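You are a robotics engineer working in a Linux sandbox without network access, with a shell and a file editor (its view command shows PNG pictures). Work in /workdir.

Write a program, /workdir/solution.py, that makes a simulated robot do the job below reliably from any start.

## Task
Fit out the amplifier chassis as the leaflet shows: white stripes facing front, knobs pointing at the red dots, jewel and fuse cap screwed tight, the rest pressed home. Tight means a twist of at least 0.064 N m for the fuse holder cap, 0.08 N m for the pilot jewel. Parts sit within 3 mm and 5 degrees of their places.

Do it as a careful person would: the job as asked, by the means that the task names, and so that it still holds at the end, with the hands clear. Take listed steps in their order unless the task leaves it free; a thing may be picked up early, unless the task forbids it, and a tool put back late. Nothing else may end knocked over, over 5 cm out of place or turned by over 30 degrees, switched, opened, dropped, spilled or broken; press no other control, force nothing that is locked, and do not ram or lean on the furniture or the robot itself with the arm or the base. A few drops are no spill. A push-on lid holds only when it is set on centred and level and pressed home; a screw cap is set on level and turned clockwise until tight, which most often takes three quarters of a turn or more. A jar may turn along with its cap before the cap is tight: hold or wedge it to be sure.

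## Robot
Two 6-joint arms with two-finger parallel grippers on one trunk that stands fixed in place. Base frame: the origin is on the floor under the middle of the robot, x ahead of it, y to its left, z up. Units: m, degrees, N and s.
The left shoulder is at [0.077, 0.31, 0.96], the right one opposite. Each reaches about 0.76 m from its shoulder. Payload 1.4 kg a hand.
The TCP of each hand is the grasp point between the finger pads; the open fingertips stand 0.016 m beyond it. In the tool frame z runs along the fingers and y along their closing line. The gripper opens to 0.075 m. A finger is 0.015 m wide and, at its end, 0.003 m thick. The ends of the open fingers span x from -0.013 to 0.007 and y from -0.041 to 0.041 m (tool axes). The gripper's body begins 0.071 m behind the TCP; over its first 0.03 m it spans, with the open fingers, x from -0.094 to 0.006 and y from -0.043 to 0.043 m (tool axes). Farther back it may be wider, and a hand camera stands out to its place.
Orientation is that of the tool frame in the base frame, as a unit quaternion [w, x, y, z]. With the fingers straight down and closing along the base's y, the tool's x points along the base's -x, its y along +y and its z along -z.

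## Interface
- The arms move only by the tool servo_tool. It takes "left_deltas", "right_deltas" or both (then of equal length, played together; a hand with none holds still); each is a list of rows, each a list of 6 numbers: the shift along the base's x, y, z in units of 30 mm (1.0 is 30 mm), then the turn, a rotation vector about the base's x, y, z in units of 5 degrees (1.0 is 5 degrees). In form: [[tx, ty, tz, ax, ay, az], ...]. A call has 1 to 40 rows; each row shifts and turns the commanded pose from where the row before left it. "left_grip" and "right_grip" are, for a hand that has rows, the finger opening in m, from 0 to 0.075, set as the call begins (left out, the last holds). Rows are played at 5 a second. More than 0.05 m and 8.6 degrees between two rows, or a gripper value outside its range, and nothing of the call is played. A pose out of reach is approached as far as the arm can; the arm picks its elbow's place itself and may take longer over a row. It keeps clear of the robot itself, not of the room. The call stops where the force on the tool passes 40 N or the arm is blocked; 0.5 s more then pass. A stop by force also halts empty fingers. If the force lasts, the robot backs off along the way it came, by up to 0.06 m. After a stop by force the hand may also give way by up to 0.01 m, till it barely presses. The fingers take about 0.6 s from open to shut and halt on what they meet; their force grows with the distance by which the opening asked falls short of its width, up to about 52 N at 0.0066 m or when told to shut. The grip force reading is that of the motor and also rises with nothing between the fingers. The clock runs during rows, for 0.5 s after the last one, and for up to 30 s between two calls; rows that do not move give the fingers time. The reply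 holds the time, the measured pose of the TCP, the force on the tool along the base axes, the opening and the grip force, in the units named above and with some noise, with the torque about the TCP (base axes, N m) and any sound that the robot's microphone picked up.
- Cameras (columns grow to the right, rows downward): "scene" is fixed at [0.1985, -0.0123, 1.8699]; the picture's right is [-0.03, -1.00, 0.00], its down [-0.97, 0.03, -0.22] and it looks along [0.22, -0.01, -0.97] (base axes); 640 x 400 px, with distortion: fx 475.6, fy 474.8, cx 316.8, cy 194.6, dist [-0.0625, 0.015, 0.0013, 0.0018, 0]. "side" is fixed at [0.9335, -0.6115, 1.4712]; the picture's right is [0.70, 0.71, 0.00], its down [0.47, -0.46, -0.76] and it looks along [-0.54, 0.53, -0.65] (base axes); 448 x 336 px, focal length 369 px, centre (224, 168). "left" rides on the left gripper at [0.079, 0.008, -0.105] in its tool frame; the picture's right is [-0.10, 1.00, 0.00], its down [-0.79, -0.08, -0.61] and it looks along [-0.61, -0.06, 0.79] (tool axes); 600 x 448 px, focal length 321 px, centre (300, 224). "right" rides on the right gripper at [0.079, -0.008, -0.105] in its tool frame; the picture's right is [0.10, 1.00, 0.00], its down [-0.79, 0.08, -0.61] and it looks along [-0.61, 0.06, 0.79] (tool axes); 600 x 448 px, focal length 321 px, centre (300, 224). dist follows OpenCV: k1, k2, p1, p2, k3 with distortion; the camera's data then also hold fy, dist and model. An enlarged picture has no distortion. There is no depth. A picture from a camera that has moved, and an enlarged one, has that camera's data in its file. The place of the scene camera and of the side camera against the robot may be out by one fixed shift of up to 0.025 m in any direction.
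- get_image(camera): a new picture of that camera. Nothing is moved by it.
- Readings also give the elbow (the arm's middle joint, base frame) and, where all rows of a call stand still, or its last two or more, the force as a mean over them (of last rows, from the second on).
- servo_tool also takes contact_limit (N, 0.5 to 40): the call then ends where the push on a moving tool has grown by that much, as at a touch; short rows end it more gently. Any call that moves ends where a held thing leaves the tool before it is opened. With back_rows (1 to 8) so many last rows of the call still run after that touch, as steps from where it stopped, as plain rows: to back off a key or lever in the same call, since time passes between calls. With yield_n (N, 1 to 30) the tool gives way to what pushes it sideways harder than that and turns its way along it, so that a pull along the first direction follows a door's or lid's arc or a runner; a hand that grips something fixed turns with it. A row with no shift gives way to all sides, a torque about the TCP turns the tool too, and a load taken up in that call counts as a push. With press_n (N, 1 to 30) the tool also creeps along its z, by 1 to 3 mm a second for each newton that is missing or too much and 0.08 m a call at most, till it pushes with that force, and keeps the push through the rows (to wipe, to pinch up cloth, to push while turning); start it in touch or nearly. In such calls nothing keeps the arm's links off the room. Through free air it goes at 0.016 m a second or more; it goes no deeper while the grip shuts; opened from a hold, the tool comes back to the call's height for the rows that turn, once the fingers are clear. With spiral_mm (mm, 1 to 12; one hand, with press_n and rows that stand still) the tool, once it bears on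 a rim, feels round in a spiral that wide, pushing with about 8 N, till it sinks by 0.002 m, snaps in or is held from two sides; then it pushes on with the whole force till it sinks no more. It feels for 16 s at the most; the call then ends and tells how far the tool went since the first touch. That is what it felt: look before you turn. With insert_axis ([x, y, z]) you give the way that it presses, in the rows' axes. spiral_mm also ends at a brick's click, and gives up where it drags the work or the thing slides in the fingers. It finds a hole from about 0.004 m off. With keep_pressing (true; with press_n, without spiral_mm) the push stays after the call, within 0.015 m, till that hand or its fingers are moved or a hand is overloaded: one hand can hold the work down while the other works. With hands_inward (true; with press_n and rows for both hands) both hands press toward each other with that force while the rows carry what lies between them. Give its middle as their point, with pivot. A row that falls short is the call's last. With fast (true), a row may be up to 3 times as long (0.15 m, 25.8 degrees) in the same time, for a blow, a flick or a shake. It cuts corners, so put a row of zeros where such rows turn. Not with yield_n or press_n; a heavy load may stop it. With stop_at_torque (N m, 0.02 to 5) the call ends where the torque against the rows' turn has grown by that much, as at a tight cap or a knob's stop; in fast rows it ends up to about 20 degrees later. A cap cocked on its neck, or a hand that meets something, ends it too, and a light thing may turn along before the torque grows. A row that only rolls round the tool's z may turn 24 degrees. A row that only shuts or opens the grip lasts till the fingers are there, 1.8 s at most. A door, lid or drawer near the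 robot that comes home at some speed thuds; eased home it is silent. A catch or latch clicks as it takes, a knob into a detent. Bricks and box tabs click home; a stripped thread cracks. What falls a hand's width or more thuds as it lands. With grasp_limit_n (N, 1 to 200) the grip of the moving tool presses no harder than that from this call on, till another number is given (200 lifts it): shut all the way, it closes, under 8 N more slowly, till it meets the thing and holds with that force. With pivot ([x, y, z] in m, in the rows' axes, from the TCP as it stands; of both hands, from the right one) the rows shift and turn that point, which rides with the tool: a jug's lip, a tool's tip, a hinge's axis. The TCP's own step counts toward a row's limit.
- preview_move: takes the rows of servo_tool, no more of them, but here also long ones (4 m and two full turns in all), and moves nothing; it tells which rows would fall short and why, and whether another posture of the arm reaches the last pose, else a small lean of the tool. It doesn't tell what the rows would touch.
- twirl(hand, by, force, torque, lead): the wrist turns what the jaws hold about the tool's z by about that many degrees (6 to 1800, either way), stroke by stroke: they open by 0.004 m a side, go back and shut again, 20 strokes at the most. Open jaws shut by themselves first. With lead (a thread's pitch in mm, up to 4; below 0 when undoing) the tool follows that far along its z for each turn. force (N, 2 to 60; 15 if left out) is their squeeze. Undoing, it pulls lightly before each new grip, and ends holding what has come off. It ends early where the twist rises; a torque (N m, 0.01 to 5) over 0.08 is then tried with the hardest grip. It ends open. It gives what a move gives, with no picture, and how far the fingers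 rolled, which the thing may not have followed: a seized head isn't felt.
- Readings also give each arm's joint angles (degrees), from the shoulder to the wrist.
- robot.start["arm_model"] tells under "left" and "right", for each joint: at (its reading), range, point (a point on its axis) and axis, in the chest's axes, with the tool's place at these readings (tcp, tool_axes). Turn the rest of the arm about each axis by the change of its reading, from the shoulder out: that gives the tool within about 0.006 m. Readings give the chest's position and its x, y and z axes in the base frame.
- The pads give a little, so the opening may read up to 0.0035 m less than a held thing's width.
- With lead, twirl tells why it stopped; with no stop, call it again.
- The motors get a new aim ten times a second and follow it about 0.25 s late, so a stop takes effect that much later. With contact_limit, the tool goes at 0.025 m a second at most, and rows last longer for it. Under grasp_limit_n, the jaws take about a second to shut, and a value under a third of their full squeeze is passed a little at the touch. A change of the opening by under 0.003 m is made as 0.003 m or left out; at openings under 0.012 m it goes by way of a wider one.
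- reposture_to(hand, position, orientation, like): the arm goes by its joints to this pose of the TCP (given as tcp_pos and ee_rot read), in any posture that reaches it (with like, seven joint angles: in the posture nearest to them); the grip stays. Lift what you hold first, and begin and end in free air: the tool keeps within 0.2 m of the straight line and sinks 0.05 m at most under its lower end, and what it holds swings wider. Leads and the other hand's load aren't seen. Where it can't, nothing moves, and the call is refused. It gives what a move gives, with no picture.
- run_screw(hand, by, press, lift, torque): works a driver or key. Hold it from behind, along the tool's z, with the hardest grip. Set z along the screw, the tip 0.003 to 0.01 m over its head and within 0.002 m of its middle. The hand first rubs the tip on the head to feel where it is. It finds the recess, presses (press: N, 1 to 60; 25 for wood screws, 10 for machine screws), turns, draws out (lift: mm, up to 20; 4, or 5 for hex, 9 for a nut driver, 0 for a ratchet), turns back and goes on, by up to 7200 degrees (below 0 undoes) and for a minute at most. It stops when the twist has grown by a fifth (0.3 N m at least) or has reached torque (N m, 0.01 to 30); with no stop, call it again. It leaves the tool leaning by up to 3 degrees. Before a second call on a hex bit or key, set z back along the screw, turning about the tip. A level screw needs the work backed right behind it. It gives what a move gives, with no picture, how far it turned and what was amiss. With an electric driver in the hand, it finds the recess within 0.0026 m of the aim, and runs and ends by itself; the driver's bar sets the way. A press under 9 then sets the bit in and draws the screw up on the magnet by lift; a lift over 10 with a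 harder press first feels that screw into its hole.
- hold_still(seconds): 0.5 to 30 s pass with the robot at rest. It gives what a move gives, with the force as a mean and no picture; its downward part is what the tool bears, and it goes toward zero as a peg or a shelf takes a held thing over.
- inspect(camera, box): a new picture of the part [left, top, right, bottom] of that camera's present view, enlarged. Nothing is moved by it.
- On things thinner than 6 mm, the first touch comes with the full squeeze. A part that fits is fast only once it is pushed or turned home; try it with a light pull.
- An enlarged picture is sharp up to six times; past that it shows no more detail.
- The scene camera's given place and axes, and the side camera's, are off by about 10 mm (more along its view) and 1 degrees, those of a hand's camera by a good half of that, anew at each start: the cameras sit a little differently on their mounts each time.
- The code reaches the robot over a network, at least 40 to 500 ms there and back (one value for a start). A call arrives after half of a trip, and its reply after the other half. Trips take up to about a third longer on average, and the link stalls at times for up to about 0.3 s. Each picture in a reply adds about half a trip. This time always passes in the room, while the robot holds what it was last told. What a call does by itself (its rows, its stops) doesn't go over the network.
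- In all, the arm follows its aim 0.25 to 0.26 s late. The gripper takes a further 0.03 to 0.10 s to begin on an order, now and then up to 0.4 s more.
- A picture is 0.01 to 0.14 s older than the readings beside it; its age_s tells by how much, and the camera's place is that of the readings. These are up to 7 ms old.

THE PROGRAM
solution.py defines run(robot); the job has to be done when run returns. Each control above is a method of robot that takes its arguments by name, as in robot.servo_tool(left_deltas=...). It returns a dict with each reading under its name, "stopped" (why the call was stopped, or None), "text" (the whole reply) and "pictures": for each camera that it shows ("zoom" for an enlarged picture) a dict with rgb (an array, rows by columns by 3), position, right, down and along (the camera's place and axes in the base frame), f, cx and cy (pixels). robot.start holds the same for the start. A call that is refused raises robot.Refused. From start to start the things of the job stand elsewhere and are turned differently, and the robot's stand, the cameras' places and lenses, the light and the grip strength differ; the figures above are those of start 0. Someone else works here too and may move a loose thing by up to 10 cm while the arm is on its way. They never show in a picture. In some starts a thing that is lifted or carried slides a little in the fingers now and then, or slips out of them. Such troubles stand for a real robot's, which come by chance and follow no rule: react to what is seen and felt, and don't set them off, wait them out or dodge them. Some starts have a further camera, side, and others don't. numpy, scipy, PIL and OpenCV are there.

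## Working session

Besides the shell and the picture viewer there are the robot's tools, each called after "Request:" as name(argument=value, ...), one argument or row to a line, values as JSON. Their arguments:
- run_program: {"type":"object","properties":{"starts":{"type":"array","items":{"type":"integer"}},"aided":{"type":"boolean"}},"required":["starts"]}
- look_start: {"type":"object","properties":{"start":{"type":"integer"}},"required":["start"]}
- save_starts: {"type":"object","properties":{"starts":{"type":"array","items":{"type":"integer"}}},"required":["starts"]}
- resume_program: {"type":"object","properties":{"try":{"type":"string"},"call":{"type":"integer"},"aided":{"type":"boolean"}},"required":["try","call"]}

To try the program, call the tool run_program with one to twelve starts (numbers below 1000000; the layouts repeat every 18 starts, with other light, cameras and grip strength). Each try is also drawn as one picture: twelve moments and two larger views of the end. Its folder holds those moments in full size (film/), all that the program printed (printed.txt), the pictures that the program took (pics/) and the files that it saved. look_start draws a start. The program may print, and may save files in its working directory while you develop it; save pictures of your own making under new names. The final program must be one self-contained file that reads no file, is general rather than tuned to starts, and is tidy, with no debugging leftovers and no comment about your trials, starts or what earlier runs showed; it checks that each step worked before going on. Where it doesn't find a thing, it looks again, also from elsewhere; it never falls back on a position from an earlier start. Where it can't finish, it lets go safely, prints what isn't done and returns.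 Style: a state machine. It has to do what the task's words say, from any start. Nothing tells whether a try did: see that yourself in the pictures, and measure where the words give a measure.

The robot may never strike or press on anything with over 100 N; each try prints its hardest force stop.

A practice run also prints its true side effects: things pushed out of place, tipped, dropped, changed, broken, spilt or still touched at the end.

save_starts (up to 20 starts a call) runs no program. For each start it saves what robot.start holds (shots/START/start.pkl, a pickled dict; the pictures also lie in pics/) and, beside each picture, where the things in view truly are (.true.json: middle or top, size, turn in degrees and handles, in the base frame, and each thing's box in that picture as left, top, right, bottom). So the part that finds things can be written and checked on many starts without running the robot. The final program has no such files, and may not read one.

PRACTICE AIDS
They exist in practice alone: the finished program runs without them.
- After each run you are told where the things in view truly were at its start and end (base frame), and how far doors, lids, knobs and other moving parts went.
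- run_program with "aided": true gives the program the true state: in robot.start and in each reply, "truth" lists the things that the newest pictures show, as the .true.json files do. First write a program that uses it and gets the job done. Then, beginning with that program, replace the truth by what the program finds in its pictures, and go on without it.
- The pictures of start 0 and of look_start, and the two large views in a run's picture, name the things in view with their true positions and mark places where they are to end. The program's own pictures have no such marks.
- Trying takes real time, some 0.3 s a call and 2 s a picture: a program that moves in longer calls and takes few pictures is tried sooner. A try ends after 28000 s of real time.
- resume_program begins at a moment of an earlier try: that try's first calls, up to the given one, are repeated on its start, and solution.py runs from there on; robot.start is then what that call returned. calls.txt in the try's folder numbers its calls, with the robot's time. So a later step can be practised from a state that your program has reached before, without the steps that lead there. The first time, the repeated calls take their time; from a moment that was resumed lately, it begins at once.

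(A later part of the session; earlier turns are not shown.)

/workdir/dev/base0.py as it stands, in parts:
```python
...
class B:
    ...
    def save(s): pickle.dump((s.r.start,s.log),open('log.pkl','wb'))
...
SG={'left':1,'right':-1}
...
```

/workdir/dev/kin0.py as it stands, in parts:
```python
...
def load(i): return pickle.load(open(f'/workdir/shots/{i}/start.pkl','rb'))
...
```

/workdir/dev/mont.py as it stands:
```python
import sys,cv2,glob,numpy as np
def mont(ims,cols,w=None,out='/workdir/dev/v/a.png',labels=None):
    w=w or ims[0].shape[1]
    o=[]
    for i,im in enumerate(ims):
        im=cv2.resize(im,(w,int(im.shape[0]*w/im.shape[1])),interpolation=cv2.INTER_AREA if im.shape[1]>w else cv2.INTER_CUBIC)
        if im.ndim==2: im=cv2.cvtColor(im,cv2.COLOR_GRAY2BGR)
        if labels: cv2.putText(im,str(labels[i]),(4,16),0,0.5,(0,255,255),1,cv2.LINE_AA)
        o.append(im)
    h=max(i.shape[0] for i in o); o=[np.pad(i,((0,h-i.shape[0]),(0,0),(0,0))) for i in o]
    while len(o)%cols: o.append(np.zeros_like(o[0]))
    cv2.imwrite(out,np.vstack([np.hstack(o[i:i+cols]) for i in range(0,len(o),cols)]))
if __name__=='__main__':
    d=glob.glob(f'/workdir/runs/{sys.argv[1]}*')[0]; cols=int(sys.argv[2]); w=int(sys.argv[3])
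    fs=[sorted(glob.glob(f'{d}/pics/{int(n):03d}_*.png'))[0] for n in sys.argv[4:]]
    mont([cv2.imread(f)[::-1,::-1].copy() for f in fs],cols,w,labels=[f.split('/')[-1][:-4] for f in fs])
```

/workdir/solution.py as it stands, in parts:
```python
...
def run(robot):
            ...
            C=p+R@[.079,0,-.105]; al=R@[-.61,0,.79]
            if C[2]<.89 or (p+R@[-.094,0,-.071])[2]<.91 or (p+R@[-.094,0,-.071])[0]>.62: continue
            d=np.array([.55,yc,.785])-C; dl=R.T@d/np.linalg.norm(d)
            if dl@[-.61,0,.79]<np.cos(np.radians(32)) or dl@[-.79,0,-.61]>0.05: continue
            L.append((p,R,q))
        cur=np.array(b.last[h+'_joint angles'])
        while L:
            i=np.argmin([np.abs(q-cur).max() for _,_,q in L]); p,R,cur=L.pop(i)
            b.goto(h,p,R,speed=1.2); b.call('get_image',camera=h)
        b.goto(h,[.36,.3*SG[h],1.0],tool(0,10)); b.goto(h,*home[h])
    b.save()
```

```bash
cd /workdir; head -2 runs/004_start0/printed.txt; cat > dev/ortho0.py <<'E'
import sys; sys.path.insert(0,'/workdir/dev')
from base0 import *
def pics(run):
    st,log=pickle.load(open(f'/workdir/runs/{run}/log.pkl','rb'))
    return st,log
def K(c): return np.array([[c['f'],0,c['cx']],[0,c['f'],c['cy']],[0,0,1]])
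def Rc(c): return np.array([c['right'],c['down'],c['along']])
if __name__=='__main__':
    st,log=pics('004_start0')
    S=4000; acc=np.zeros((1000,1700,3)); wt=np.zeros((1000,1700))
    for n,k,r,_ in log[2:8]:
        c=r['pictures']['zoom']
        A=np.array([[0,-1/S,.705],[-1/S,0,.256],[0,0,.785]])-np.outer(c['position'],[0,0,1])
        H=K(c)@Rc(c)@A
        im=cv2.warpPerspective(c['rgb'],H,(1700,1000),flags=cv2.WARP_INVERSE_MAP|cv2.INTER_CUBIC)
        m=np.zeros(c['rgb'].shape[:2],np.float32); m[3:-3,3:-3]=1
        w=cv2.warpPerspective(m,H,(1700,1000),flags=cv2.WARP_INVERSE_MAP)
        acc+=im*w[...,None]; wt+=w
    cv2.imwrite('/workdir/dev/v/a.png',(acc/np.maximum(wt,1e-6)[...,None])[...,::-1])
E
python3 dev/ortho0.py
```

```text
[-29.7701   4.5256   0.      97.7562  77.3774  90.5971 -29.6572] [-29.8, 4.5, 0.0, 97.8, 77.3, 90.6, -29.7]
[-36.5751   4.5506   0.      92.1906  82.8728  90.7124 -36.5775] [-36.5, 4.6, 0.0, 92.1, 82.9, 90.7, -36.5][ WARN:0@0.620] global loadsave.cpp:1063 imwrite_ Unsupported depth image for selected encoder is fallbacked to CV_8U.
```

View /workdir/dev/v/a.png

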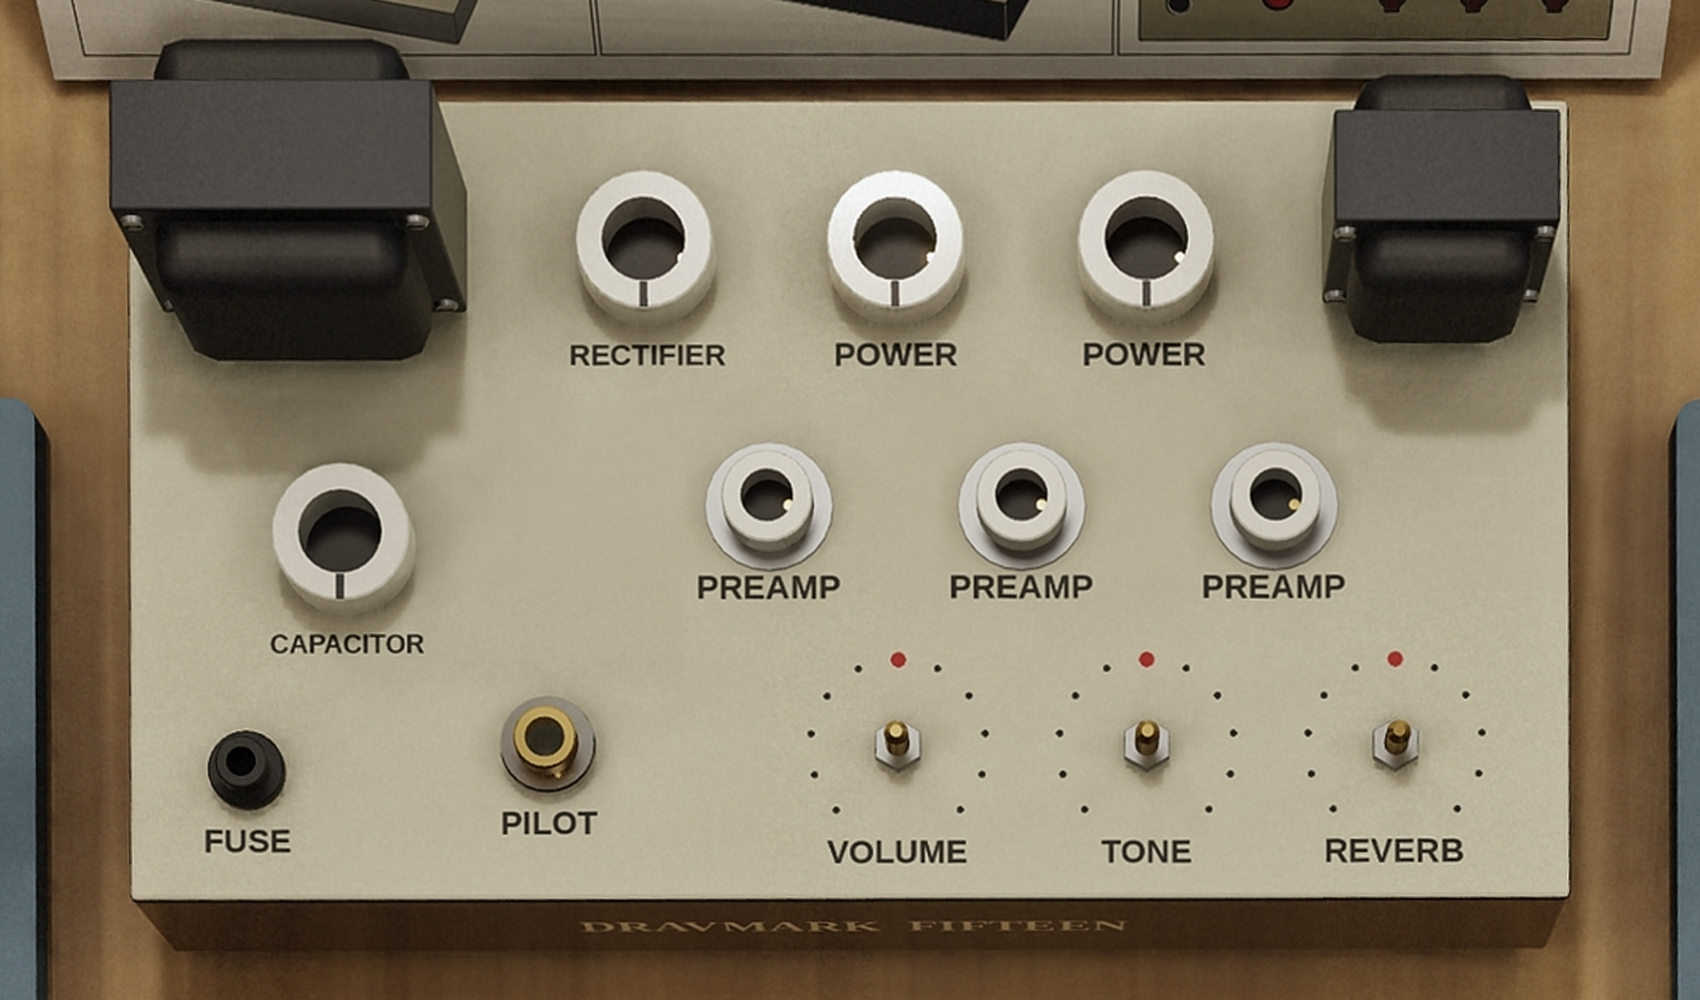

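View /workdir/runs/004_start4/film.png

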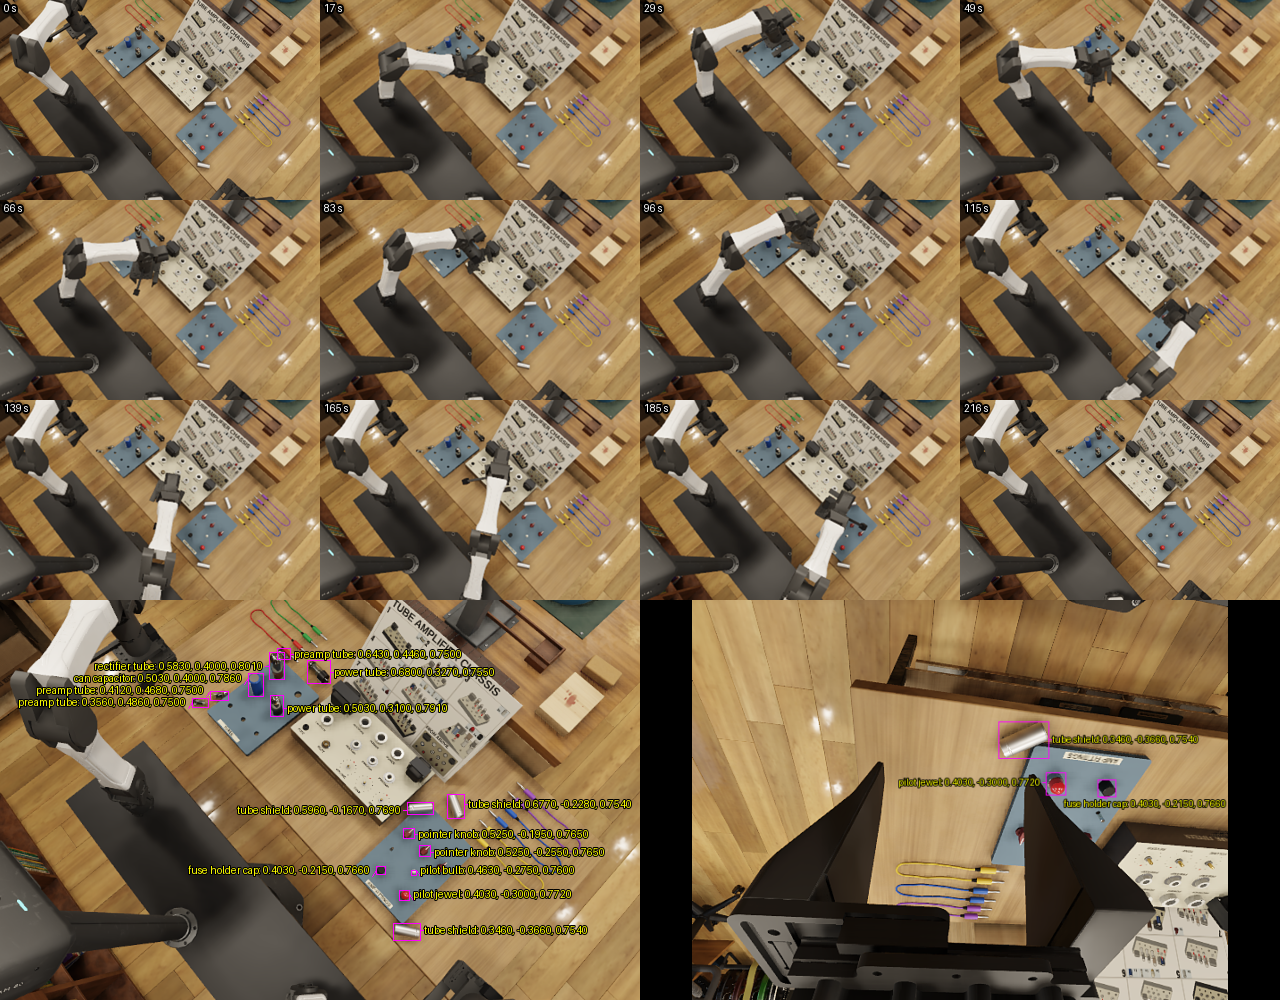

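```bash
cd /workdir; cat > dev/tmpl0.py <<'E'
import sys; sys.path.insert(0,'/workdir/dev')
from ortho0 import *
from scipy.ndimage import map_coordinates, gaussian_filter
st,log=pics('004_start0')
def ortho(A,size):
    acc=np.zeros(size[::-1]+(3,)); wt=np.zeros(size[::-1])
    for n,k,r,_ in log[2:8]:
        c=r['pictures']['zoom']
        H=K(c)@Rc(c)@(A-np.outer(c['position'],[0,0,1])*1)if False else K(c)@Rc(c)@(A0-np.outer(c['position'],[0,0,1]))@A
        im=cv2.warpPerspective(c['rgb'],H,size,flags=cv2.WARP_INVERSE_MAP|cv2.INTER_CUBIC)
        m=np.zeros(c['rgb'].shape[:2],np.float32); m[3:-3,3:-3]=1
        w=cv2.warpPerspective(m,H,size,flags=cv2.WARP_INVERSE_MAP)
        acc+=im*w[...,None]; wt+=w
    return acc/np.maximum(wt,1e-6)[...,None]
S=4000;A0=np.array([[0,-1/S,.705],[-1/S,0,.256],[0,0,.785]])
im=ortho(np.eye(3),(1700,1000)); g=gaussian_filter(im[...,2],0.7)
def line(a,b,sgn):
    a,b=np.array(a,float),np.array(b,float); d=(b-a)/np.linalg.norm(b-a); n=np.array([-d[1],d[0]])
    P=[]
    for t in np.linspace(0,1,80):
        o=np.arange(-7,7,.1); p=a+(b-a)*t+o[:,None]*n
        v=map_coordinates(g,[p[:,1],p[:,0]],order=3); P.append(p[np.argmax(np.abs(np.gradient(v)))])
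    l=cv2.fitLine(np.array(P,np.float32),cv2.DIST_HUBER,0,.01,.01).ravel()
    return np.cross([l[2],l[3],1],[l[2]+l[0],l[3]+l[1],1])
F=line((150,899),(1550,895),1);Bk=line((470,102),(1330,102),1);L=line((131,450),(133,880),1);Rr=line((1567,350),(1569,880),1)
X=lambda a,b:(np.cross(a,b)/np.cross(a,b)[2])[:2]
C=np.array([X(Bk,L),X(Bk,Rr),X(F,Rr),X(F,L)],np.float32);print(C)
A=cv2.getPerspectiveTransform(np.array([[0,0],[1440,0],[1440,800],[0,800]],np.float32)-.5,C)
o=ortho(A,(1440,800)); np.save('/workdir/dev/ortho_a.npy',o)
g=o[...,1].astype(np.float32); bg=cv2.morphologyEx(g,cv2.MORPH_CLOSE,np.ones((25,25),np.uint8)); bg=cv2.medianBlur(g.astype(np.uint8),41).astype(np.float32)
ink=np.clip((1-g/bg)/0.72,0,1)
m=(ink>.5).astype(np.uint8); n,lab,stt,cen=cv2.connectedComponentsWithStats(m)
keep=np.zeros_like(m)
boxes=[(430,238,605,272),(695,238,835,272),(945,238,1085,272),(560,472,718,504),(812,472,970,504),(1068,472,1224,504),(132,530,300,562),(65,728,168,760),(362,710,474,742),(690,740,845,772),(962,740,1070,772),(1188,740,1340,772)]
for b in boxes: keep[b[1]:b[3],b[0]:b[2]]=1
dots=[]
for i in range(1,n):
    u,v=cen[i]
    if 20<stt[i,4]<230 and 540<v<730 and u>660 and any(80<np.hypot(u-k,v-648)<95 for k in(768,1016,1264)): dots.append((u,v)); cv2.circle(keep,(int(u),int(v)),11 if stt[i,4]>100 else 7,1,-1)
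print(len(dots))
dots=np.array(dots); xy=np.c_[100-(dots[:,1]+.5)/4,180-(dots[:,0]+.5)/4]
for k in(-12,-74,-136):
    p=xy[np.abs(xy[:,1]-k)<30]; M=np.c_[2*p,np.ones(len(p))]; s=np.linalg.lstsq(M,(p**2).sum(1),rcond=None)[0]
    print(s[:2],np.sqrt(s[2]+s[0]**2+s[1]**2),np.sort(np.degrees(np.arctan2(p[:,1]-s[1],p[:,0]-s[0]))).round(1))
np.save('/workdir/dev/ink_a.npy',ink*keep*(ink>.12))
cv2.imwrite('/workdir/dev/v/a.png',(255-255*ink*keep).astype(np.uint8)[::2,::2])
E
python3 dev/tmpl0.py
```

```text
[[ 128.7872  101.9   ]
 [1566.4424  100.507 ]
 [1568.5801  896.5179]
 [ 131.2094  899.5884]]
33
[-62.113  -11.8846] 22.05392045384525 [-135.2 -107.9  -80.9  -53.9  -26.7   -0.3   26.7   53.9   80.9  107.9  135.3]
[-62.1115 -74.1554] 22.05972194785754 [-135.2 -108.   -81.   -54.   -26.8   -0.2   26.7   54.    80.9  108.   135.1]
[ -62.0811 -136.4431] 22.0592301734667 [-135.2 -108.   -81.   -54.   -26.8   -0.3   26.8   54.1   81.   107.9  135.2]
```

View /workdir/dev/v/a.png

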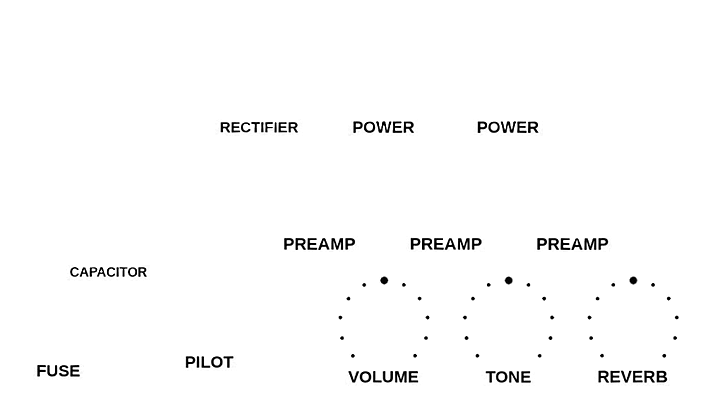

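```bash
cd /workdir; cat > dev/loc0.py <<'E'
import sys; sys.path.insert(0,'/workdir/dev')
from ortho0 import *
from scipy.optimize import least_squares
def rv(w): return cv2.Rodrigues(np.asarray(w,float))[0]
def vr(R): return cv2.Rodrigues(np.asarray(R,float))[0].ravel()
INK=np.load('/workdir/dev/ink_a.npy').astype(np.float32)
T2P=np.array([[0,-.25e-3,.1-.125e-3],[-.25e-3,0,.18-.125e-3],[0,0,1]])   # template px -> plate xy
def patches():
    m=cv2.dilate((INK>.4).astype(np.uint8),np.ones((3,13),np.uint8))
    n,lab,st,_=cv2.connectedComponentsWithStats(m); out=[]
    for x,y,w,h,a in st[1:]:
        if w<40: 
            out.append((x+w//2-14,y+h//2-14,28,28))
        else:
            k=max(1,round(w/55))
            for i in range(k): out.append((x+i*w//k,y-4,w//k,h+8))
    return out
PAT=patches()
def homog(c,R,C): return K(c)@R@np.c_[[1,0,0],[0,1,0],-C]@T2P
def coarse(c,R,C,span=.25):
    g=cv2.resize(c['rgb'][...,1],None,fx=.5,fy=.5,interpolation=cv2.INTER_AREA).astype(np.float32)
    bg=cv2.morphologyEx(g,cv2.MORPH_CLOSE,np.ones((5,5),np.uint8)); op=cv2.morphologyEx(bg,cv2.MORPH_OPEN,np.ones((9,9),np.uint8))
    e=np.minimum((bg-g)/(bg+30),.3)*(op>70); e=cv2.GaussianBlur(e,(0,0),1.5); e-=cv2.GaussianBlur(e,(0,0),6)
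    m=int(span*c['f']/2); best=[]
    small=cv2.GaussianBlur(INK,(0,0),3)
    for roll in np.radians([-6,-3,0,3,6]):
      for sc in(.95,1,1.05):
        R2=rv([0,0,roll])@R; C2=C.copy(); d=C[2]/max(-R[2,2],.3); C2=C+R[2]*d*(1-sc)
        H=np.array([[.5,0,m-.25],[0,.5,m-.25],[0,0,1]])@homog(c,R2,C2)
        t=cv2.warpPerspective(small,H,(g.shape[1]+2*m,g.shape[0]+2*m)); t=cv2.GaussianBlur(t,(0,0),1.2)
        s=cv2.matchTemplate(t,e,cv2.TM_CCORR)/np.sqrt((t*t).sum()+1e-6)
        _,v,_,(x,y)=cv2.minMaxLoc(s)
        best.append((v,rv(np.array([-(m-y)*2,(m-x)*2,0])/c['f'])@R2,C2))
    best.sort(key=lambda b:-b[0]); return best
def match(c,R,C,rad,thr=.6):
    H=homog(c,R,C); g=c['rgb'][...,1].astype(np.float32); h_,w_=g.shape; P=[];U=[];I=[]
    for i,(x,y,w,h) in enumerate(PAT):
        if w==28 and rad>16: continue
        q=H@np.array([[x,y,1],[x+w,y,1],[x,y+h,1],[x+w,y+h,1]]).T
        if q[2].min()<.02: continue
        q=q[:2]/q[2]
        if q.min()<0 or q[0].max()>w_ or q[1].max()>h_: continue
        J=np.c_[(q[:,1]-q[:,0])/w,(q[:,2]-q[:,0])/h]; cov=np.linalg.inv(J.T@J)*.8**2
        sx,sy=np.sqrt(np.diag(cov))
        if max(sx,sy)>(6 if w==28 else 9): continue
        t=cv2.GaussianBlur(INK[y-16:y+h+16,x-16:x+w+16],(0,0),max(sx,.7),sigmaY=max(sy,.7))[16:-16,16:-16]
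        im=cv2.warpPerspective(g,H@np.array([[1,0,x-rad],[0,1,y-rad],[0,0,1.]]),(w+2*rad,h+2*rad),flags=cv2.WARP_INVERSE_MAP|cv2.INTER_CUBIC,borderMode=cv2.BORDER_REPLICATE)
        s=cv2.matchTemplate(im,-t,cv2.TM_CCOEFF_NORMED); _,v,_,(a,b)=cv2.minMaxLoc(s)
        if v<thr or not(0<a<2*rad and 0<b<2*rad): continue
        da=.5*(s[b,a-1]-s[b,a+1])/(s[b,a-1]-2*v+s[b,a+1]-1e-9); db=.5*(s[b-1,a]-s[b+1,a])/(s[b-1,a]-2*v+s[b+1,a]-1e-9)
        ce=np.array([x+w/2-.5,y+h/2-.5,1]); u=H@(ce+[a+da-rad,b+db-rad,0])
        P.append([*(T2P@ce)[:2],0]);U.append(u[:2]/u[2]);I.append(i)
    return np.array(P),np.array(U),np.array(I)
def prj(c,R,C,P):
    d=(P-C)@R.T; return d[:,:2]/d[:,2:]*c['f']+[c['cx'],c['cy']]
def pnp(c,R,C,P,U,sc):
    f=lambda x:np.r_[(prj(c,rv(x[:3])@R,C+x[3:],P)-U).ravel(),x[:3]/.1*sc*.3,x[3:]/.02*sc*.3]
    s=least_squares(f,np.zeros(6),loss='cauchy',f_scale=sc,x_scale=[1,1,1,.2,.2,.2]); x=s.x
    return rv(x[:3])@R,C+x[3:],np.linalg.norm(s.fun[:-6].reshape(-1,2),axis=1)
def refine(c,R,C):
    for rad,sc,thr in((36,3,.5),(20,2,.6),(10,.7,.7),(6,.4,.8)):
        P,U,I=match(c,R,C,rad,thr)
        if len(P)<5: return None
        R,C,e=pnp(c,R,C,P,U,sc)
    k=e<1
    return R,C,P[k],U[k],I[k],e[k]
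def locate(c,R,C,span=.25):
    best=None
    for v,R2,C2 in coarse(c,R,C,span)[:3]:
        r=refine(c,R2,C2)
        if r and(best is None or len(r[2])>len(best[2])): best=r
    return best
if __name__=='__main__':
    print(len(PAT))
    for run in sys.argv[1:]:
        st,log=pics(run); out=[]; O=np.array([.588,.05,.785]); t0=time.time()
        for i,(n,k,r,_) in enumerate(log):
            if n=='get_image':
                h=k['camera']; c=r['pictures'][h]; R=Rc(c); C=c['position']-O
                res=locate(c,R,C)
                if res and len(res[2])>8: out.append((h,i,c,log[i-1][2],res)); s=(len(res[2]),res[5].mean().round(2),((res[1]-C)*1e3).round(1),np.degrees(vr(res[0].T@R)).round(1))
                else: s=None
                if i%16==1 or s is None: print(h,i,s)
        print(len(out),time.time()-t0); pickle.dump(out,open(f'/workdir/dev/{run}.loc','wb'))
E
python3 dev/loc0.py 004_start0 004_start4
```

```text
64
left 23 None
left 25 None
left 27 None
left 29 None
left 33 None
left 35 None
left 39 None
left 43 None
left 45 None
left 47 None
left 49 None
left 53 None
left 57 None
left 59 None
left 65 (58, np.float64(0.17), array([ 6.5, -2.8, -8. ]), array([-1.2, -0.8,  2.1]))
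left 67 None
left 69 None
left 73 None
left 81 None
left 85 None
left 87 None
left 91 None
left 95 None
left 97 None
left 99 None
left 101 None
left 103 None
left 107 None
left 109 None
left 111 None
right 117 None
right 129 None
right 143 None
right 145 (62, np.float64(0.1), array([ 3.3, -8.9, -8.4]), array([ 2.1,  3.3, -2.6]))
right 155 None
right 157 None
right 159 None
right 161 (50, np.float64(0.12), array([  3.3, -12.3, -15.6]), array([ 1.7,  3.2, -1.4]))
right 165 None
right 175 None
right 177 (31, np.float64(0.14), array([  5.8, -14.1, -19. ]), array([ 1.5,  3.6, -0.2]))
right 181 None
right 183 None
right 185 None
right 193 (45, np.float64(0.09), array([  5.9, -13. , -18.7]), array([ 2.7,  3.3, -1.6]))
right 199 None
right 201 None
48 21.21281671524048
left 23 None
left 25 None
left 27 None
left 29 None
left 33 None
left 35 None
left 39 None
left 43 None
left 45 None
left 47 None
left 49 None
left 51 None
left 53 None
left 65 (57, np.float64(0.16), array([-7.9, -4.2, -8.6]), array([ 0.5,  0. , -1.3]))
left 67 None
left 81 (50, np.float64(0.15), array([-10.6,  -5.8,  -9.8]), array([ 0.8,  0.2, -1.1]))
left 83 None
left 85 None
left 87 None
left 91 None
left 93 None
left 95 None
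left 97 None
left 99 None
left 101 None
left 103 None
left 107 None
left 109 None
left 111 None
right 115 None
right 117 None
right 119 None
right 121 None
right 129 None
right 133 None
right 135 None
right 143 None
right 145 (61, np.float64(0.1), array([ -1.7, -10.6,  -6.9]), array([ 1.8, -0.6,  4. ]))
right 157 None
right 159 None
right 161 (48, np.float64(0.11), array([ -5.5,  -9. , -11. ]), array([-0.5,  0.8,  4.3]))
right 175 None
right 177 (26, np.float64(0.11), array([ 3.7, -8.3, -7.2]), array([-1.9,  1.3,  4.1]))
right 181 None
right 183 None
right 185 None
right 187 None
right 189 None
right 193 (47, np.float64(0.09), array([ 6.8, -8.5, -8.1]), array([0. , 2.1, 4.1]))
right 199 None
right 201 None
45 20.580174207687378
```

```bash
cd /workdir; cat > /tmp/a.py <<'E'
import sys; sys.path.insert(0,'/workdir/dev')
from loc0 import *
from mont import mont
st,log=pics('004_start0'); O=np.array([.588,.05,.785]); ims=[]
for i in (23,27,35,49,81,97,129,157):
    c=list(log[i][2]['pictures'].values())[0]; R=Rc(c); C=c['position']-O
    b=coarse(c,R,C); im=c['rgb'][...,::-1].copy()
    for (RR,CC),ch in(((R,C),2),(b[0][1:],0)):
        t=cv2.warpPerspective(INK,homog(c,RR,CC),(600,448)); im[t>.3]=0; im[...,ch][t>.3]=255
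    ims.append(im)
mont(ims,4,450)
E
python3 /tmp/a.py
```

```text
(no output)
```

View /workdir/dev/v/a.png

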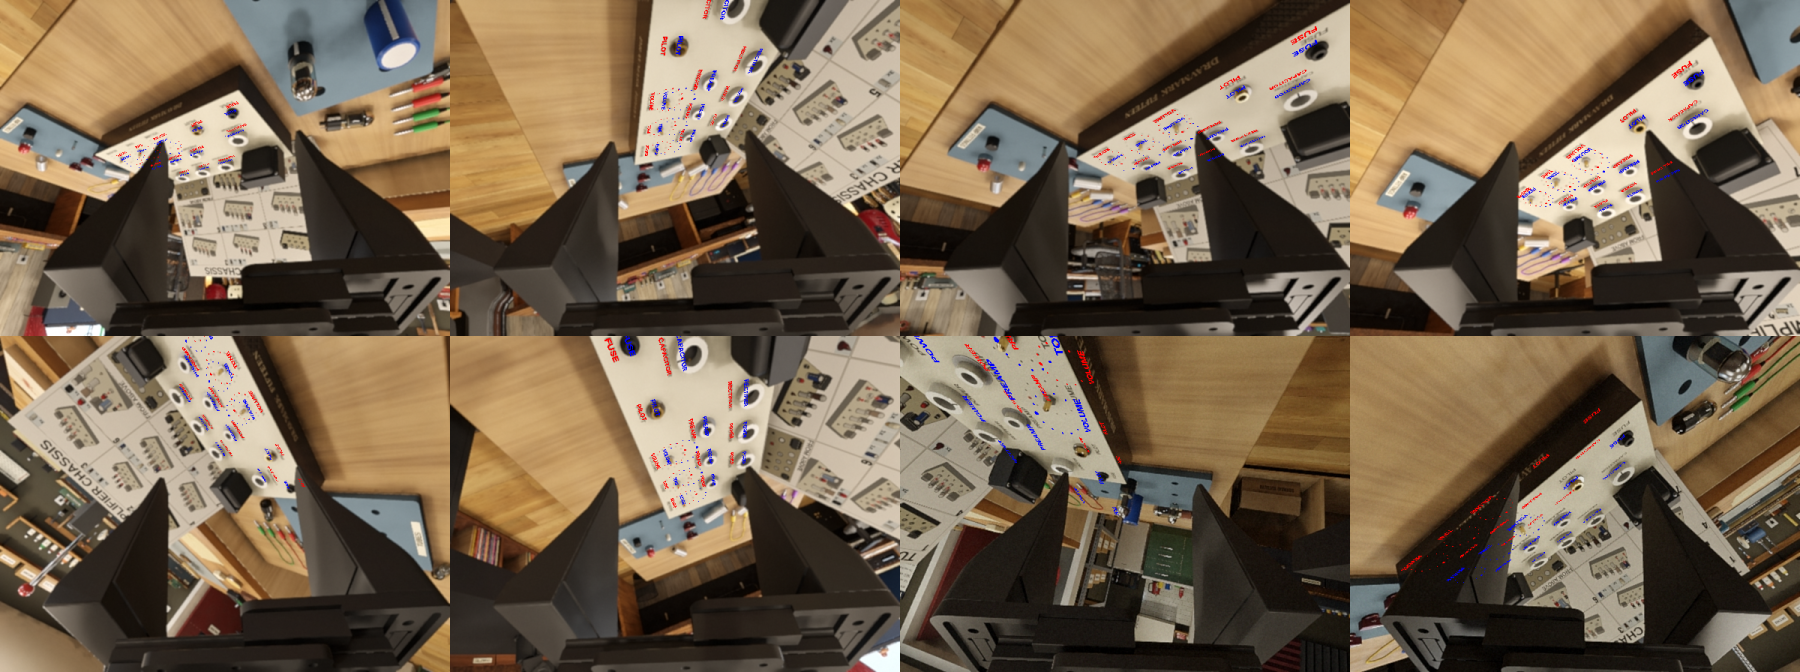

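```bash
cd /workdir; cat > dev/cal0.py <<'E'
import sys; sys.path.insert(0,'/workdir/dev')
from loc0 import *
def mount(h):
    s=SG[h]; Rm=np.array([[-.1*s,1,0],[-.79,-.08*s,-.61],[-.61,-.06*s,.79]]); return np.array([.079,.008*s,-.105]),Rm
def chain(h,q):
    s=SG[h]; q=np.radians(q); a=-s*q[0]; e=np.array([np.cos(a),np.sin(a),0]); n=np.array([-e[1],e[0],0]); up=np.array([0,0,1.])
    B=np.array([.06,.3*s,.96]); S=B+.02*e; E=S+.264*(e*np.sin(q[1])+up*np.cos(q[1]))
    t=q[1]+q[3]-np.pi/2; W=E+.245*(e*np.cos(t)-up*np.sin(t))+.06*(e*np.sin(t)+up*np.cos(t))
    ph=t+q[4]; u=e*np.cos(ph)-up*np.sin(ph); v=e*np.sin(ph)+up*np.cos(ph); V=W+.074*u
    b=s*(q[5]-np.pi/2); z=u*np.cos(b)+n*np.sin(b)
    return np.array([B,S,E,W,V,V]),np.array([-s*up,n,n,n,s*v,-s*z])
def feats(h,q,p):
    O,A=chain(h,q); g=np.array([0,0,-1.]); z=-SG[h]*A[5]
    pts=[((O[1]+O[2])/2,1.3,2),((O[2]+O[3])/2,1.0,3),((O[3]+O[4])/2,.45,4),(O[4]+.02*z,.4,5),(O[4]+.07*z+.1*(p-O[4]-.1663*z),.65,6)]
    tau=np.array([sum(m*9.81*np.cross(P-O[j],g)@A[j] for P,m,k in pts if k>j) for j in range(6)])
    return O,A,tau
def prep(run):
    D=pickle.load(open(f'/workdir/dev/{run}.loc','rb')); st,log=pics(run); out=[]
    for h,i,c,r,res in D:
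        if len(res[2])<14 or res[5].mean()>.3: continue
        q=np.array(r[h+'_joint angles']); qp=np.array(([st]+[l[2] for l in log[:i-1] if l[0]=='servo_tool'])[-1][h+'_joint angles'])
        out.append(dict(h=h,i=i,c=c,q=q,F=feats(h,q,np.array(r[h+'_tcp_pos'])),dq=np.sign(q-qp)[[0,1,3,4,5,6]],P=res[2],U=res[3],I=res[4],R=res[0],C=res[1]))
    return out
def predict(d,x,ch,use):
    O,A,tau=d['F']; dq=x[:6]+use[0]*x[12:18]*tau+use[1]*x[18:24]*np.tanh(tau/.05)+use[2]*x[24:30]*d['dq']
    R=Rc(d['c']); C=d['c']['position']+R.T@x[9:12]; R=rv(x[6:9])@R
    for j in range(5,-1,-1):
        r=rv(A[j]*dq[j]); C=O[j]+r@(C-O[j]); R=R@r.T
    r=rv(x[30:33]*use[3]); C=O[0]+r@(C-O[0])+x[33:36]*use[3]; R=R@r.T
    Z=rv([0,0,ch[3]]); return R@Z,Z.T@(C-ch[:3])
SIG=np.r_[[.03]*6,[.01]*3,[.004]*3,[.01]*6,[.01]*6,[.01]*6,[.01]*3,[.004]*3]
def fit(D,use):
    def f(x):
        o=[x[:36]/SIG*.3,x[36:72]/SIG*.3]
        for d in D:
            R,C=predict(d,x[:36] if d['h']=='left' else x[36:72],x[72:],use)
            tip=np.array([0,0,.13]); o.append(np.r_[(C+R.T@tip-d['C']-d['R'].T@tip)*1e3,np.degrees(vr(R.T@d['R']))*2])
        return np.concatenate(o)
    s=least_squares(f,np.r_[np.zeros(72),.588,.05,.785,0],loss='soft_l1',x_scale=np.r_[SIG,SIG,[.01]*4]); return s.x,s.fun[72:].reshape(-1,6)*[1,1,1,.5,.5,.5]
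if __name__=='__main__':
  for run in sys.argv[1:]:
    D=prep(run); print(run,len(D))
    for use in([0,0,0,0],[1,0,0,0],[1,1,0,0],[1,1,1,0],[1,1,1,1]):
        x,e=fit(D,use); print(use,'rms',np.sqrt((e**2).mean(0)),'med',np.median(abs(e),0),'ch',x[72:])
        if use==[1,1,1,0]:
            for k in(0,36): print(np.degrees(np.delete(x[k:k+30].reshape(5,6),1,0)).round(2),np.degrees(x[k+6:k+9]),x[k+9:k+12]*1e3)
E
python3 dev/cal0.py 004_start0 004_start4
```

```text
004_start0 47
[0, 0, 0, 0] rms [0.7959 0.9002 0.9091 0.1871 0.179  0.1436] med [0.3876 0.503  0.6367 0.141  0.134  0.0847] ch [ 0.5887  0.041   0.7987 -0.0286]
[1, 0, 0, 0] rms [0.7295 0.7926 0.7939 0.1296 0.1777 0.1385] med [0.3662 0.5404 0.3694 0.1138 0.1153 0.085 ] ch [ 0.5857  0.0421  0.802  -0.0259]
[1, 1, 0, 0] rms [0.7191 0.7661 0.7999 0.1325 0.1757 0.1256] med [0.3903 0.5349 0.3688 0.1085 0.1181 0.0772] ch [ 0.5857  0.042   0.8019 -0.026 ]
[1, 1, 1, 0] rms [0.6997 0.6022 0.754  0.1198 0.1833 0.1125] med [0.4646 0.3455 0.4155 0.0966 0.1028 0.0595] ch [ 0.5862  0.0421  0.8014 -0.0257]
[[ 0.69 -1.25  0.36 -0.9   0.13  1.28]
 [ 0.    0.08 -0.05 -0.13  0.38  0.01]
 [ 0.   -0.14  0.04  0.19  0.07  0.18]
 [-0.09  0.01  0.   -0.05  0.   -0.06]] [ 0.2065 -0.0508 -0.0311] [-2.2478  4.0637  1.8203]
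[[-2.2  -1.11  2.27  1.71 -2.97  2.1 ]
 [ 0.    0.08 -0.33  0.33  0.29  0.  ]
 [-0.   -0.12  0.24  0.18  0.07  0.01]
 [-0.06 -0.05 -0.02 -0.   -0.    0.02]] [ 0.5119  0.1187 -0.4368] [-3.6339 -0.4827 -1.708 ]
[1, 1, 1, 1] rms [0.3983 0.4126 0.3095 0.0538 0.0644 0.0589] med [0.1693 0.2516 0.15   0.0427 0.0514 0.0427] ch [ 0.5866  0.0429  0.7977 -0.0212]
004_start4 43
[0, 0, 0, 0] rms [0.5755 0.5345 0.8487 0.1214 0.1483 0.1257] med [0.4343 0.5016 0.5598 0.0922 0.0976 0.0883] ch [ 0.5889  0.0459  0.795  -0.009 ]
[1, 0, 0, 0] rms [0.5221 0.52   0.7965 0.1041 0.1177 0.1318] med [0.3944 0.4439 0.4164 0.0762 0.0509 0.09  ] ch [ 0.5885  0.045   0.7958 -0.0104]
[1, 1, 0, 0] rms [0.5124 0.5091 0.7902 0.1104 0.1231 0.1301] med [0.4737 0.4562 0.3926 0.0752 0.0567 0.088 ] ch [ 0.5884  0.0452  0.7958 -0.0102]
[1, 1, 1, 0] rms [0.5009 0.3625 0.7299 0.0982 0.1191 0.0998] med [0.357  0.1409 0.4116 0.0781 0.0712 0.0642] ch [ 0.5892  0.0453  0.7953 -0.01  ]
[[ 0.56  0.55 -1.22 -1.12  0.1  -1.51]
 [-0.   -0.    0.2  -0.14  0.45  0.01]
 [-0.    0.06 -0.13  0.13 -0.02  0.19]
 [-0.09  0.02 -0.01 -0.04 -0.06  0.02]] [-0.2495 -0.4362 -0.5443] [ 0.5685  0.4059 -8.6977]
[[-1.08  0.03  1.16 -0.52 -2.31 -3.64]
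 [-0.    0.04 -0.2   0.17  0.95 -0.  ]
 [-0.    0.    0.13 -0.06 -0.05 -0.01]
 [-0.07 -0.    0.02 -0.01 -0.03  0.  ]] [ 0.2049 -0.6545  0.1678] [ 0.1026  0.8586 -8.1424]
[1, 1, 1, 1] rms [0.396  0.3654 0.2856 0.0443 0.0979 0.0671] med [0.3211 0.1827 0.1541 0.0245 0.0343 0.049 ] ch [ 0.5888  0.0472  0.7955 -0.007 ]
```

```bash
cd /workdir; cat > dev/cal1.py <<'E'
import sys; sys.path.insert(0,'/workdir/dev')
from cal0 import *
import loc0
from scipy.sparse import lil_matrix
ALL=[]
for run in ('004_start0','004_start4'):
    D=prep(run); use=[1,1,1,1]; x,e=fit(D,use); st,log=pics(run); out=[]
    for i,(n,k,r,_) in enumerate(log):
        if n!='get_image': continue
        h=k['camera']; c=r['pictures'][h]; r=log[i-1][2]
        q=np.array(r[h+'_joint angles']); qp=np.array(([st]+[l[2] for l in log[:i-1] if l[0]=='servo_tool'])[-1][h+'_joint angles'])
        d=dict(h=h,c=c,F=feats(h,q,np.array(r[h+'_tcp_pos'])),dq=np.sign(q-qp)[[0,1,3,4,5,6]])
        res=refine(c,*predict(d,x[:36] if h=='left' else x[36:72],x[72:],use))
        if res and len(res[2])>8: out.append((h,i,c,r,res))
    print(run,len(out)); pickle.dump(out,open(f'/workdir/dev/{run}.loc','wb'))
    ALL+=prep(run)
# bundle adjust patch positions
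n=len(ALL); P0=np.zeros((len(PAT),3))
for d in ALL: P0[d['I']]=d['P']
def warp(a,P):
    w=1+a[2]*P[:,0]+a[3]*P[:,1]; return np.c_[(P[:,0]*(1+a[0])+a[1]*P[:,1])/w,P[:,1]/w,P[:,2]]
def f(x):
    return np.concatenate([(prj(d['c'],rv(x[4+6*i:7+6*i])@d['R'],d['C']+x[7+6*i:10+6*i],warp(x[:4],d['P']))-d['U']).ravel() for i,d in enumerate(ALL)])
N=sum(2*len(d['P']) for d in ALL); sp=lil_matrix((N,4+6*n)); sp[:,:4]=1; k=0
for i,d in enumerate(ALL): sp[k:k+2*len(d['P']),4+6*i:10+6*i]=1; k+=2*len(d['P'])
s=least_squares(f,np.zeros(4+6*n),jac_sparsity=sp,loss='soft_l1',f_scale=.2,x_scale='jac',max_nfev=40); print(s.x[:4],np.abs(s.fun).mean(),np.abs(f(s.x*0)).mean())
np.save('/workdir/dev/warp.npy',s.x[:4])
E
time python3 dev/cal1.py
```

```text
004_start0 88
004_start4 89
[ 0.0003  0.0006 -0.0136 -0.0031] 0.07701691949561554 0.08013878449783846
real	0m25.845s
user	0m29.277s
sys	0m0.548s
```

```bash
cd /workdir; cat > dev/tmpl1.py <<'E'
import sys; sys.path.insert(0,'/workdir/dev')
from loc0 import *
a=np.load('/workdir/dev/warp.npy'); W=np.array([[1+a[0],a[1],0],[0,1,0],[a[2],a[3],1]])
ap=lambda H,p:(lambda q:q[:,:2]/q[:,2:])(np.c_[p,np.ones(len(p))]@H.T)
c=ap(W,np.array([[-62.113,-11.8846],[-62.1115,-74.1554],[-62.0811,-136.4431]])*1e-3); t=np.array([[-62,-12],[-62,-74],[-62,-136]])*1e-3
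A,_=cv2.estimateAffinePartial2D(c*1e3,t*1e3,method=cv2.LMEDS); A[:,2]*=1e-3; A=np.vstack([A,[0,0,1]]); print(A)
H=A@W; print(ap(H,np.array([[.1,.18],[.1,-.18],[-.1,-.18],[-.1,.18]])))
G=np.linalg.inv(T2P)@H@T2P
np.save('/workdir/dev/ink_b.npy',np.clip(cv2.warpPerspective(INK,G,(1440,800),flags=cv2.INTER_CUBIC),0,1))
o=cv2.warpPerspective(np.load('/workdir/dev/ortho_a.npy'),G,(1440,800),flags=cv2.INTER_CUBIC); np.save('/workdir/dev/ortho_b.npy',o)
ink=np.load('/workdir/dev/ink_b.npy'); m=cv2.dilate((ink>.5).astype(np.uint8),np.ones((3,13),np.uint8))
for x,y,w,h,_ in cv2.connectedComponentsWithStats(m)[2][1:]:
    if w>40: print((T2P@[x+w/2-.5,y+h/2-.5,1])[:2]*1e3,w/4-3,h/4-.5)
E
python3 dev/tmpl1.py; sed -i 's/ink_a.npy/ink_b.npy/' dev/loc0.py; python3 dev/cal1.py; python3 dev/cal0.py 004_start0 004_start4
```

```text
[[ 0.9968 -0.0001 -0.0001]
 [ 0.0001  0.9968 -0.0002]
 [ 0.      0.      1.    ]]
[[ 0.0999  0.1796]
 [ 0.0996 -0.1797]
 [-0.0997 -0.1793]
 [-0.0997  0.1791]]
[36.375 50.25 ] 38.5 5.25
[ 36.375 -11.75 ] 30.0 5.75
[ 36.375 -73.75 ] 30.0 5.75
[-21.875  20.125] 35.25 5.75
[-21.875 -42.875] 35.25 5.75
[ -22.    -105.875] 35.25 6.0
[-35.75  125.375] 38.25 5.0
[-80.625  74.875] 23.75 5.75
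[-85.125 150.125] 21.25 5.75
[ -88.   -135.75] 34.0 6.0
[-88.125 -11.625] 34.75 5.75
[-88.125 -73.875] 22.25 5.75
004_start0 90
004_start4 89
[-0.0001  0.     -0.0003 -0.0001] 0.07699961942910728 0.0771559308095131
004_start0 87
[0, 0, 0, 0] rms [0.8617 1.0283 1.0385 0.1783 0.1623 0.1551] med [0.4967 0.8367 0.5121 0.11   0.1159 0.1   ] ch [ 0.5871  0.0423  0.7992 -0.0206]
[1, 0, 0, 0] rms [0.8256 0.8352 0.8845 0.1309 0.1563 0.1386] med [0.4542 0.6379 0.4277 0.0772 0.1126 0.0954] ch [ 0.5844  0.0421  0.8028 -0.0217]
[1, 1, 0, 0] rms [0.8268 0.8166 0.8876 0.1306 0.1564 0.1287] med [0.4982 0.6342 0.4295 0.0794 0.1154 0.0941] ch [ 0.5844  0.042   0.8027 -0.0219]
[1, 1, 1, 0] rms [0.8136 0.6014 0.8535 0.1229 0.1547 0.1069] med [0.5729 0.4645 0.4144 0.073  0.1007 0.0547] ch [ 0.5853  0.0416  0.802  -0.0225]
[[ 0.85 -0.93  0.16 -1.08  0.21  1.58]
 [-0.    0.07 -0.01  0.09  0.15  0.01]
 [-0.   -0.1   0.02 -0.    0.05  0.19]
 [-0.1  -0.02 -0.04  0.01  0.01 -0.02]] [ 0.1134 -0.0797 -0.1044] [-2.0313  4.9871  0.9933]
[[-2.17 -1.26  1.85  1.62 -2.98  1.88]
 [ 0.    0.1  -0.23  0.49  0.16  0.01]
 [ 0.   -0.14  0.2   0.18  0.08  0.15]
 [-0.06 -0.07 -0.05 -0.01 -0.02  0.  ]] [ 0.5525  0.1284 -0.5638] [-4.2758 -0.1727 -1.3769]
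[1, 1, 1, 1] rms [0.3072 0.3761 0.264  0.042  0.0516 0.0629] med [0.1555 0.2662 0.1718 0.0305 0.0353 0.0337] ch [ 0.5856  0.0437  0.7991 -0.0196]
004_start4 86
[0, 0, 0, 0] rms [0.5483 0.774  0.9823 0.1366 0.1445 0.1343] med [0.4697 0.598  0.6152 0.0931 0.0873 0.0982] ch [ 0.5879  0.0481  0.7971 -0.0054]
[1, 0, 0, 0] rms [0.4827 0.7117 0.8663 0.1299 0.1163 0.1326] med [0.3322 0.5421 0.708  0.092  0.0681 0.1067] ch [ 0.5867  0.0474  0.7986 -0.0069]
[1, 1, 0, 0] rms [0.4758 0.696  0.8695 0.1254 0.1193 0.1261] med [0.3189 0.4452 0.7126 0.0842 0.0636 0.0873] ch [ 0.5868  0.0474  0.7985 -0.0069]
[1, 1, 1, 0] rms [0.3745 0.458  0.8455 0.1239 0.1077 0.0901] med [0.2333 0.2892 0.6156 0.0855 0.0546 0.0581] ch [ 0.5878  0.0475  0.7978 -0.0069]
[[ 0.45 -0.04 -0.66 -1.01  0.09 -1.43]
 [ 0.    0.02  0.13  0.12  0.53  0.01]
 [-0.   -0.   -0.07  0.09 -0.01  0.17]
 [-0.1   0.03  0.02 -0.01 -0.05  0.01]] [-0.2491 -0.488  -0.59  ] [ 0.3145  0.4549 -8.3583]
[[-0.88 -0.26  1.02 -0.32 -2.41 -3.4 ]
 [ 0.    0.06 -0.24  0.5   0.22 -0.  ]
 [ 0.   -0.03  0.11 -0.03  0.04  0.01]
 [-0.1  -0.01  0.02 -0.   -0.04  0.02]] [ 0.1475 -0.7136  0.3709] [-0.0818  1.1764 -7.3648]
[1, 1, 1, 1] rms [0.263  0.3341 0.3008 0.0451 0.0568 0.0571] med [0.1621 0.2056 0.1854 0.0329 0.0404 0.0334] ch [ 0.5874  0.049   0.7981 -0.0043]
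```

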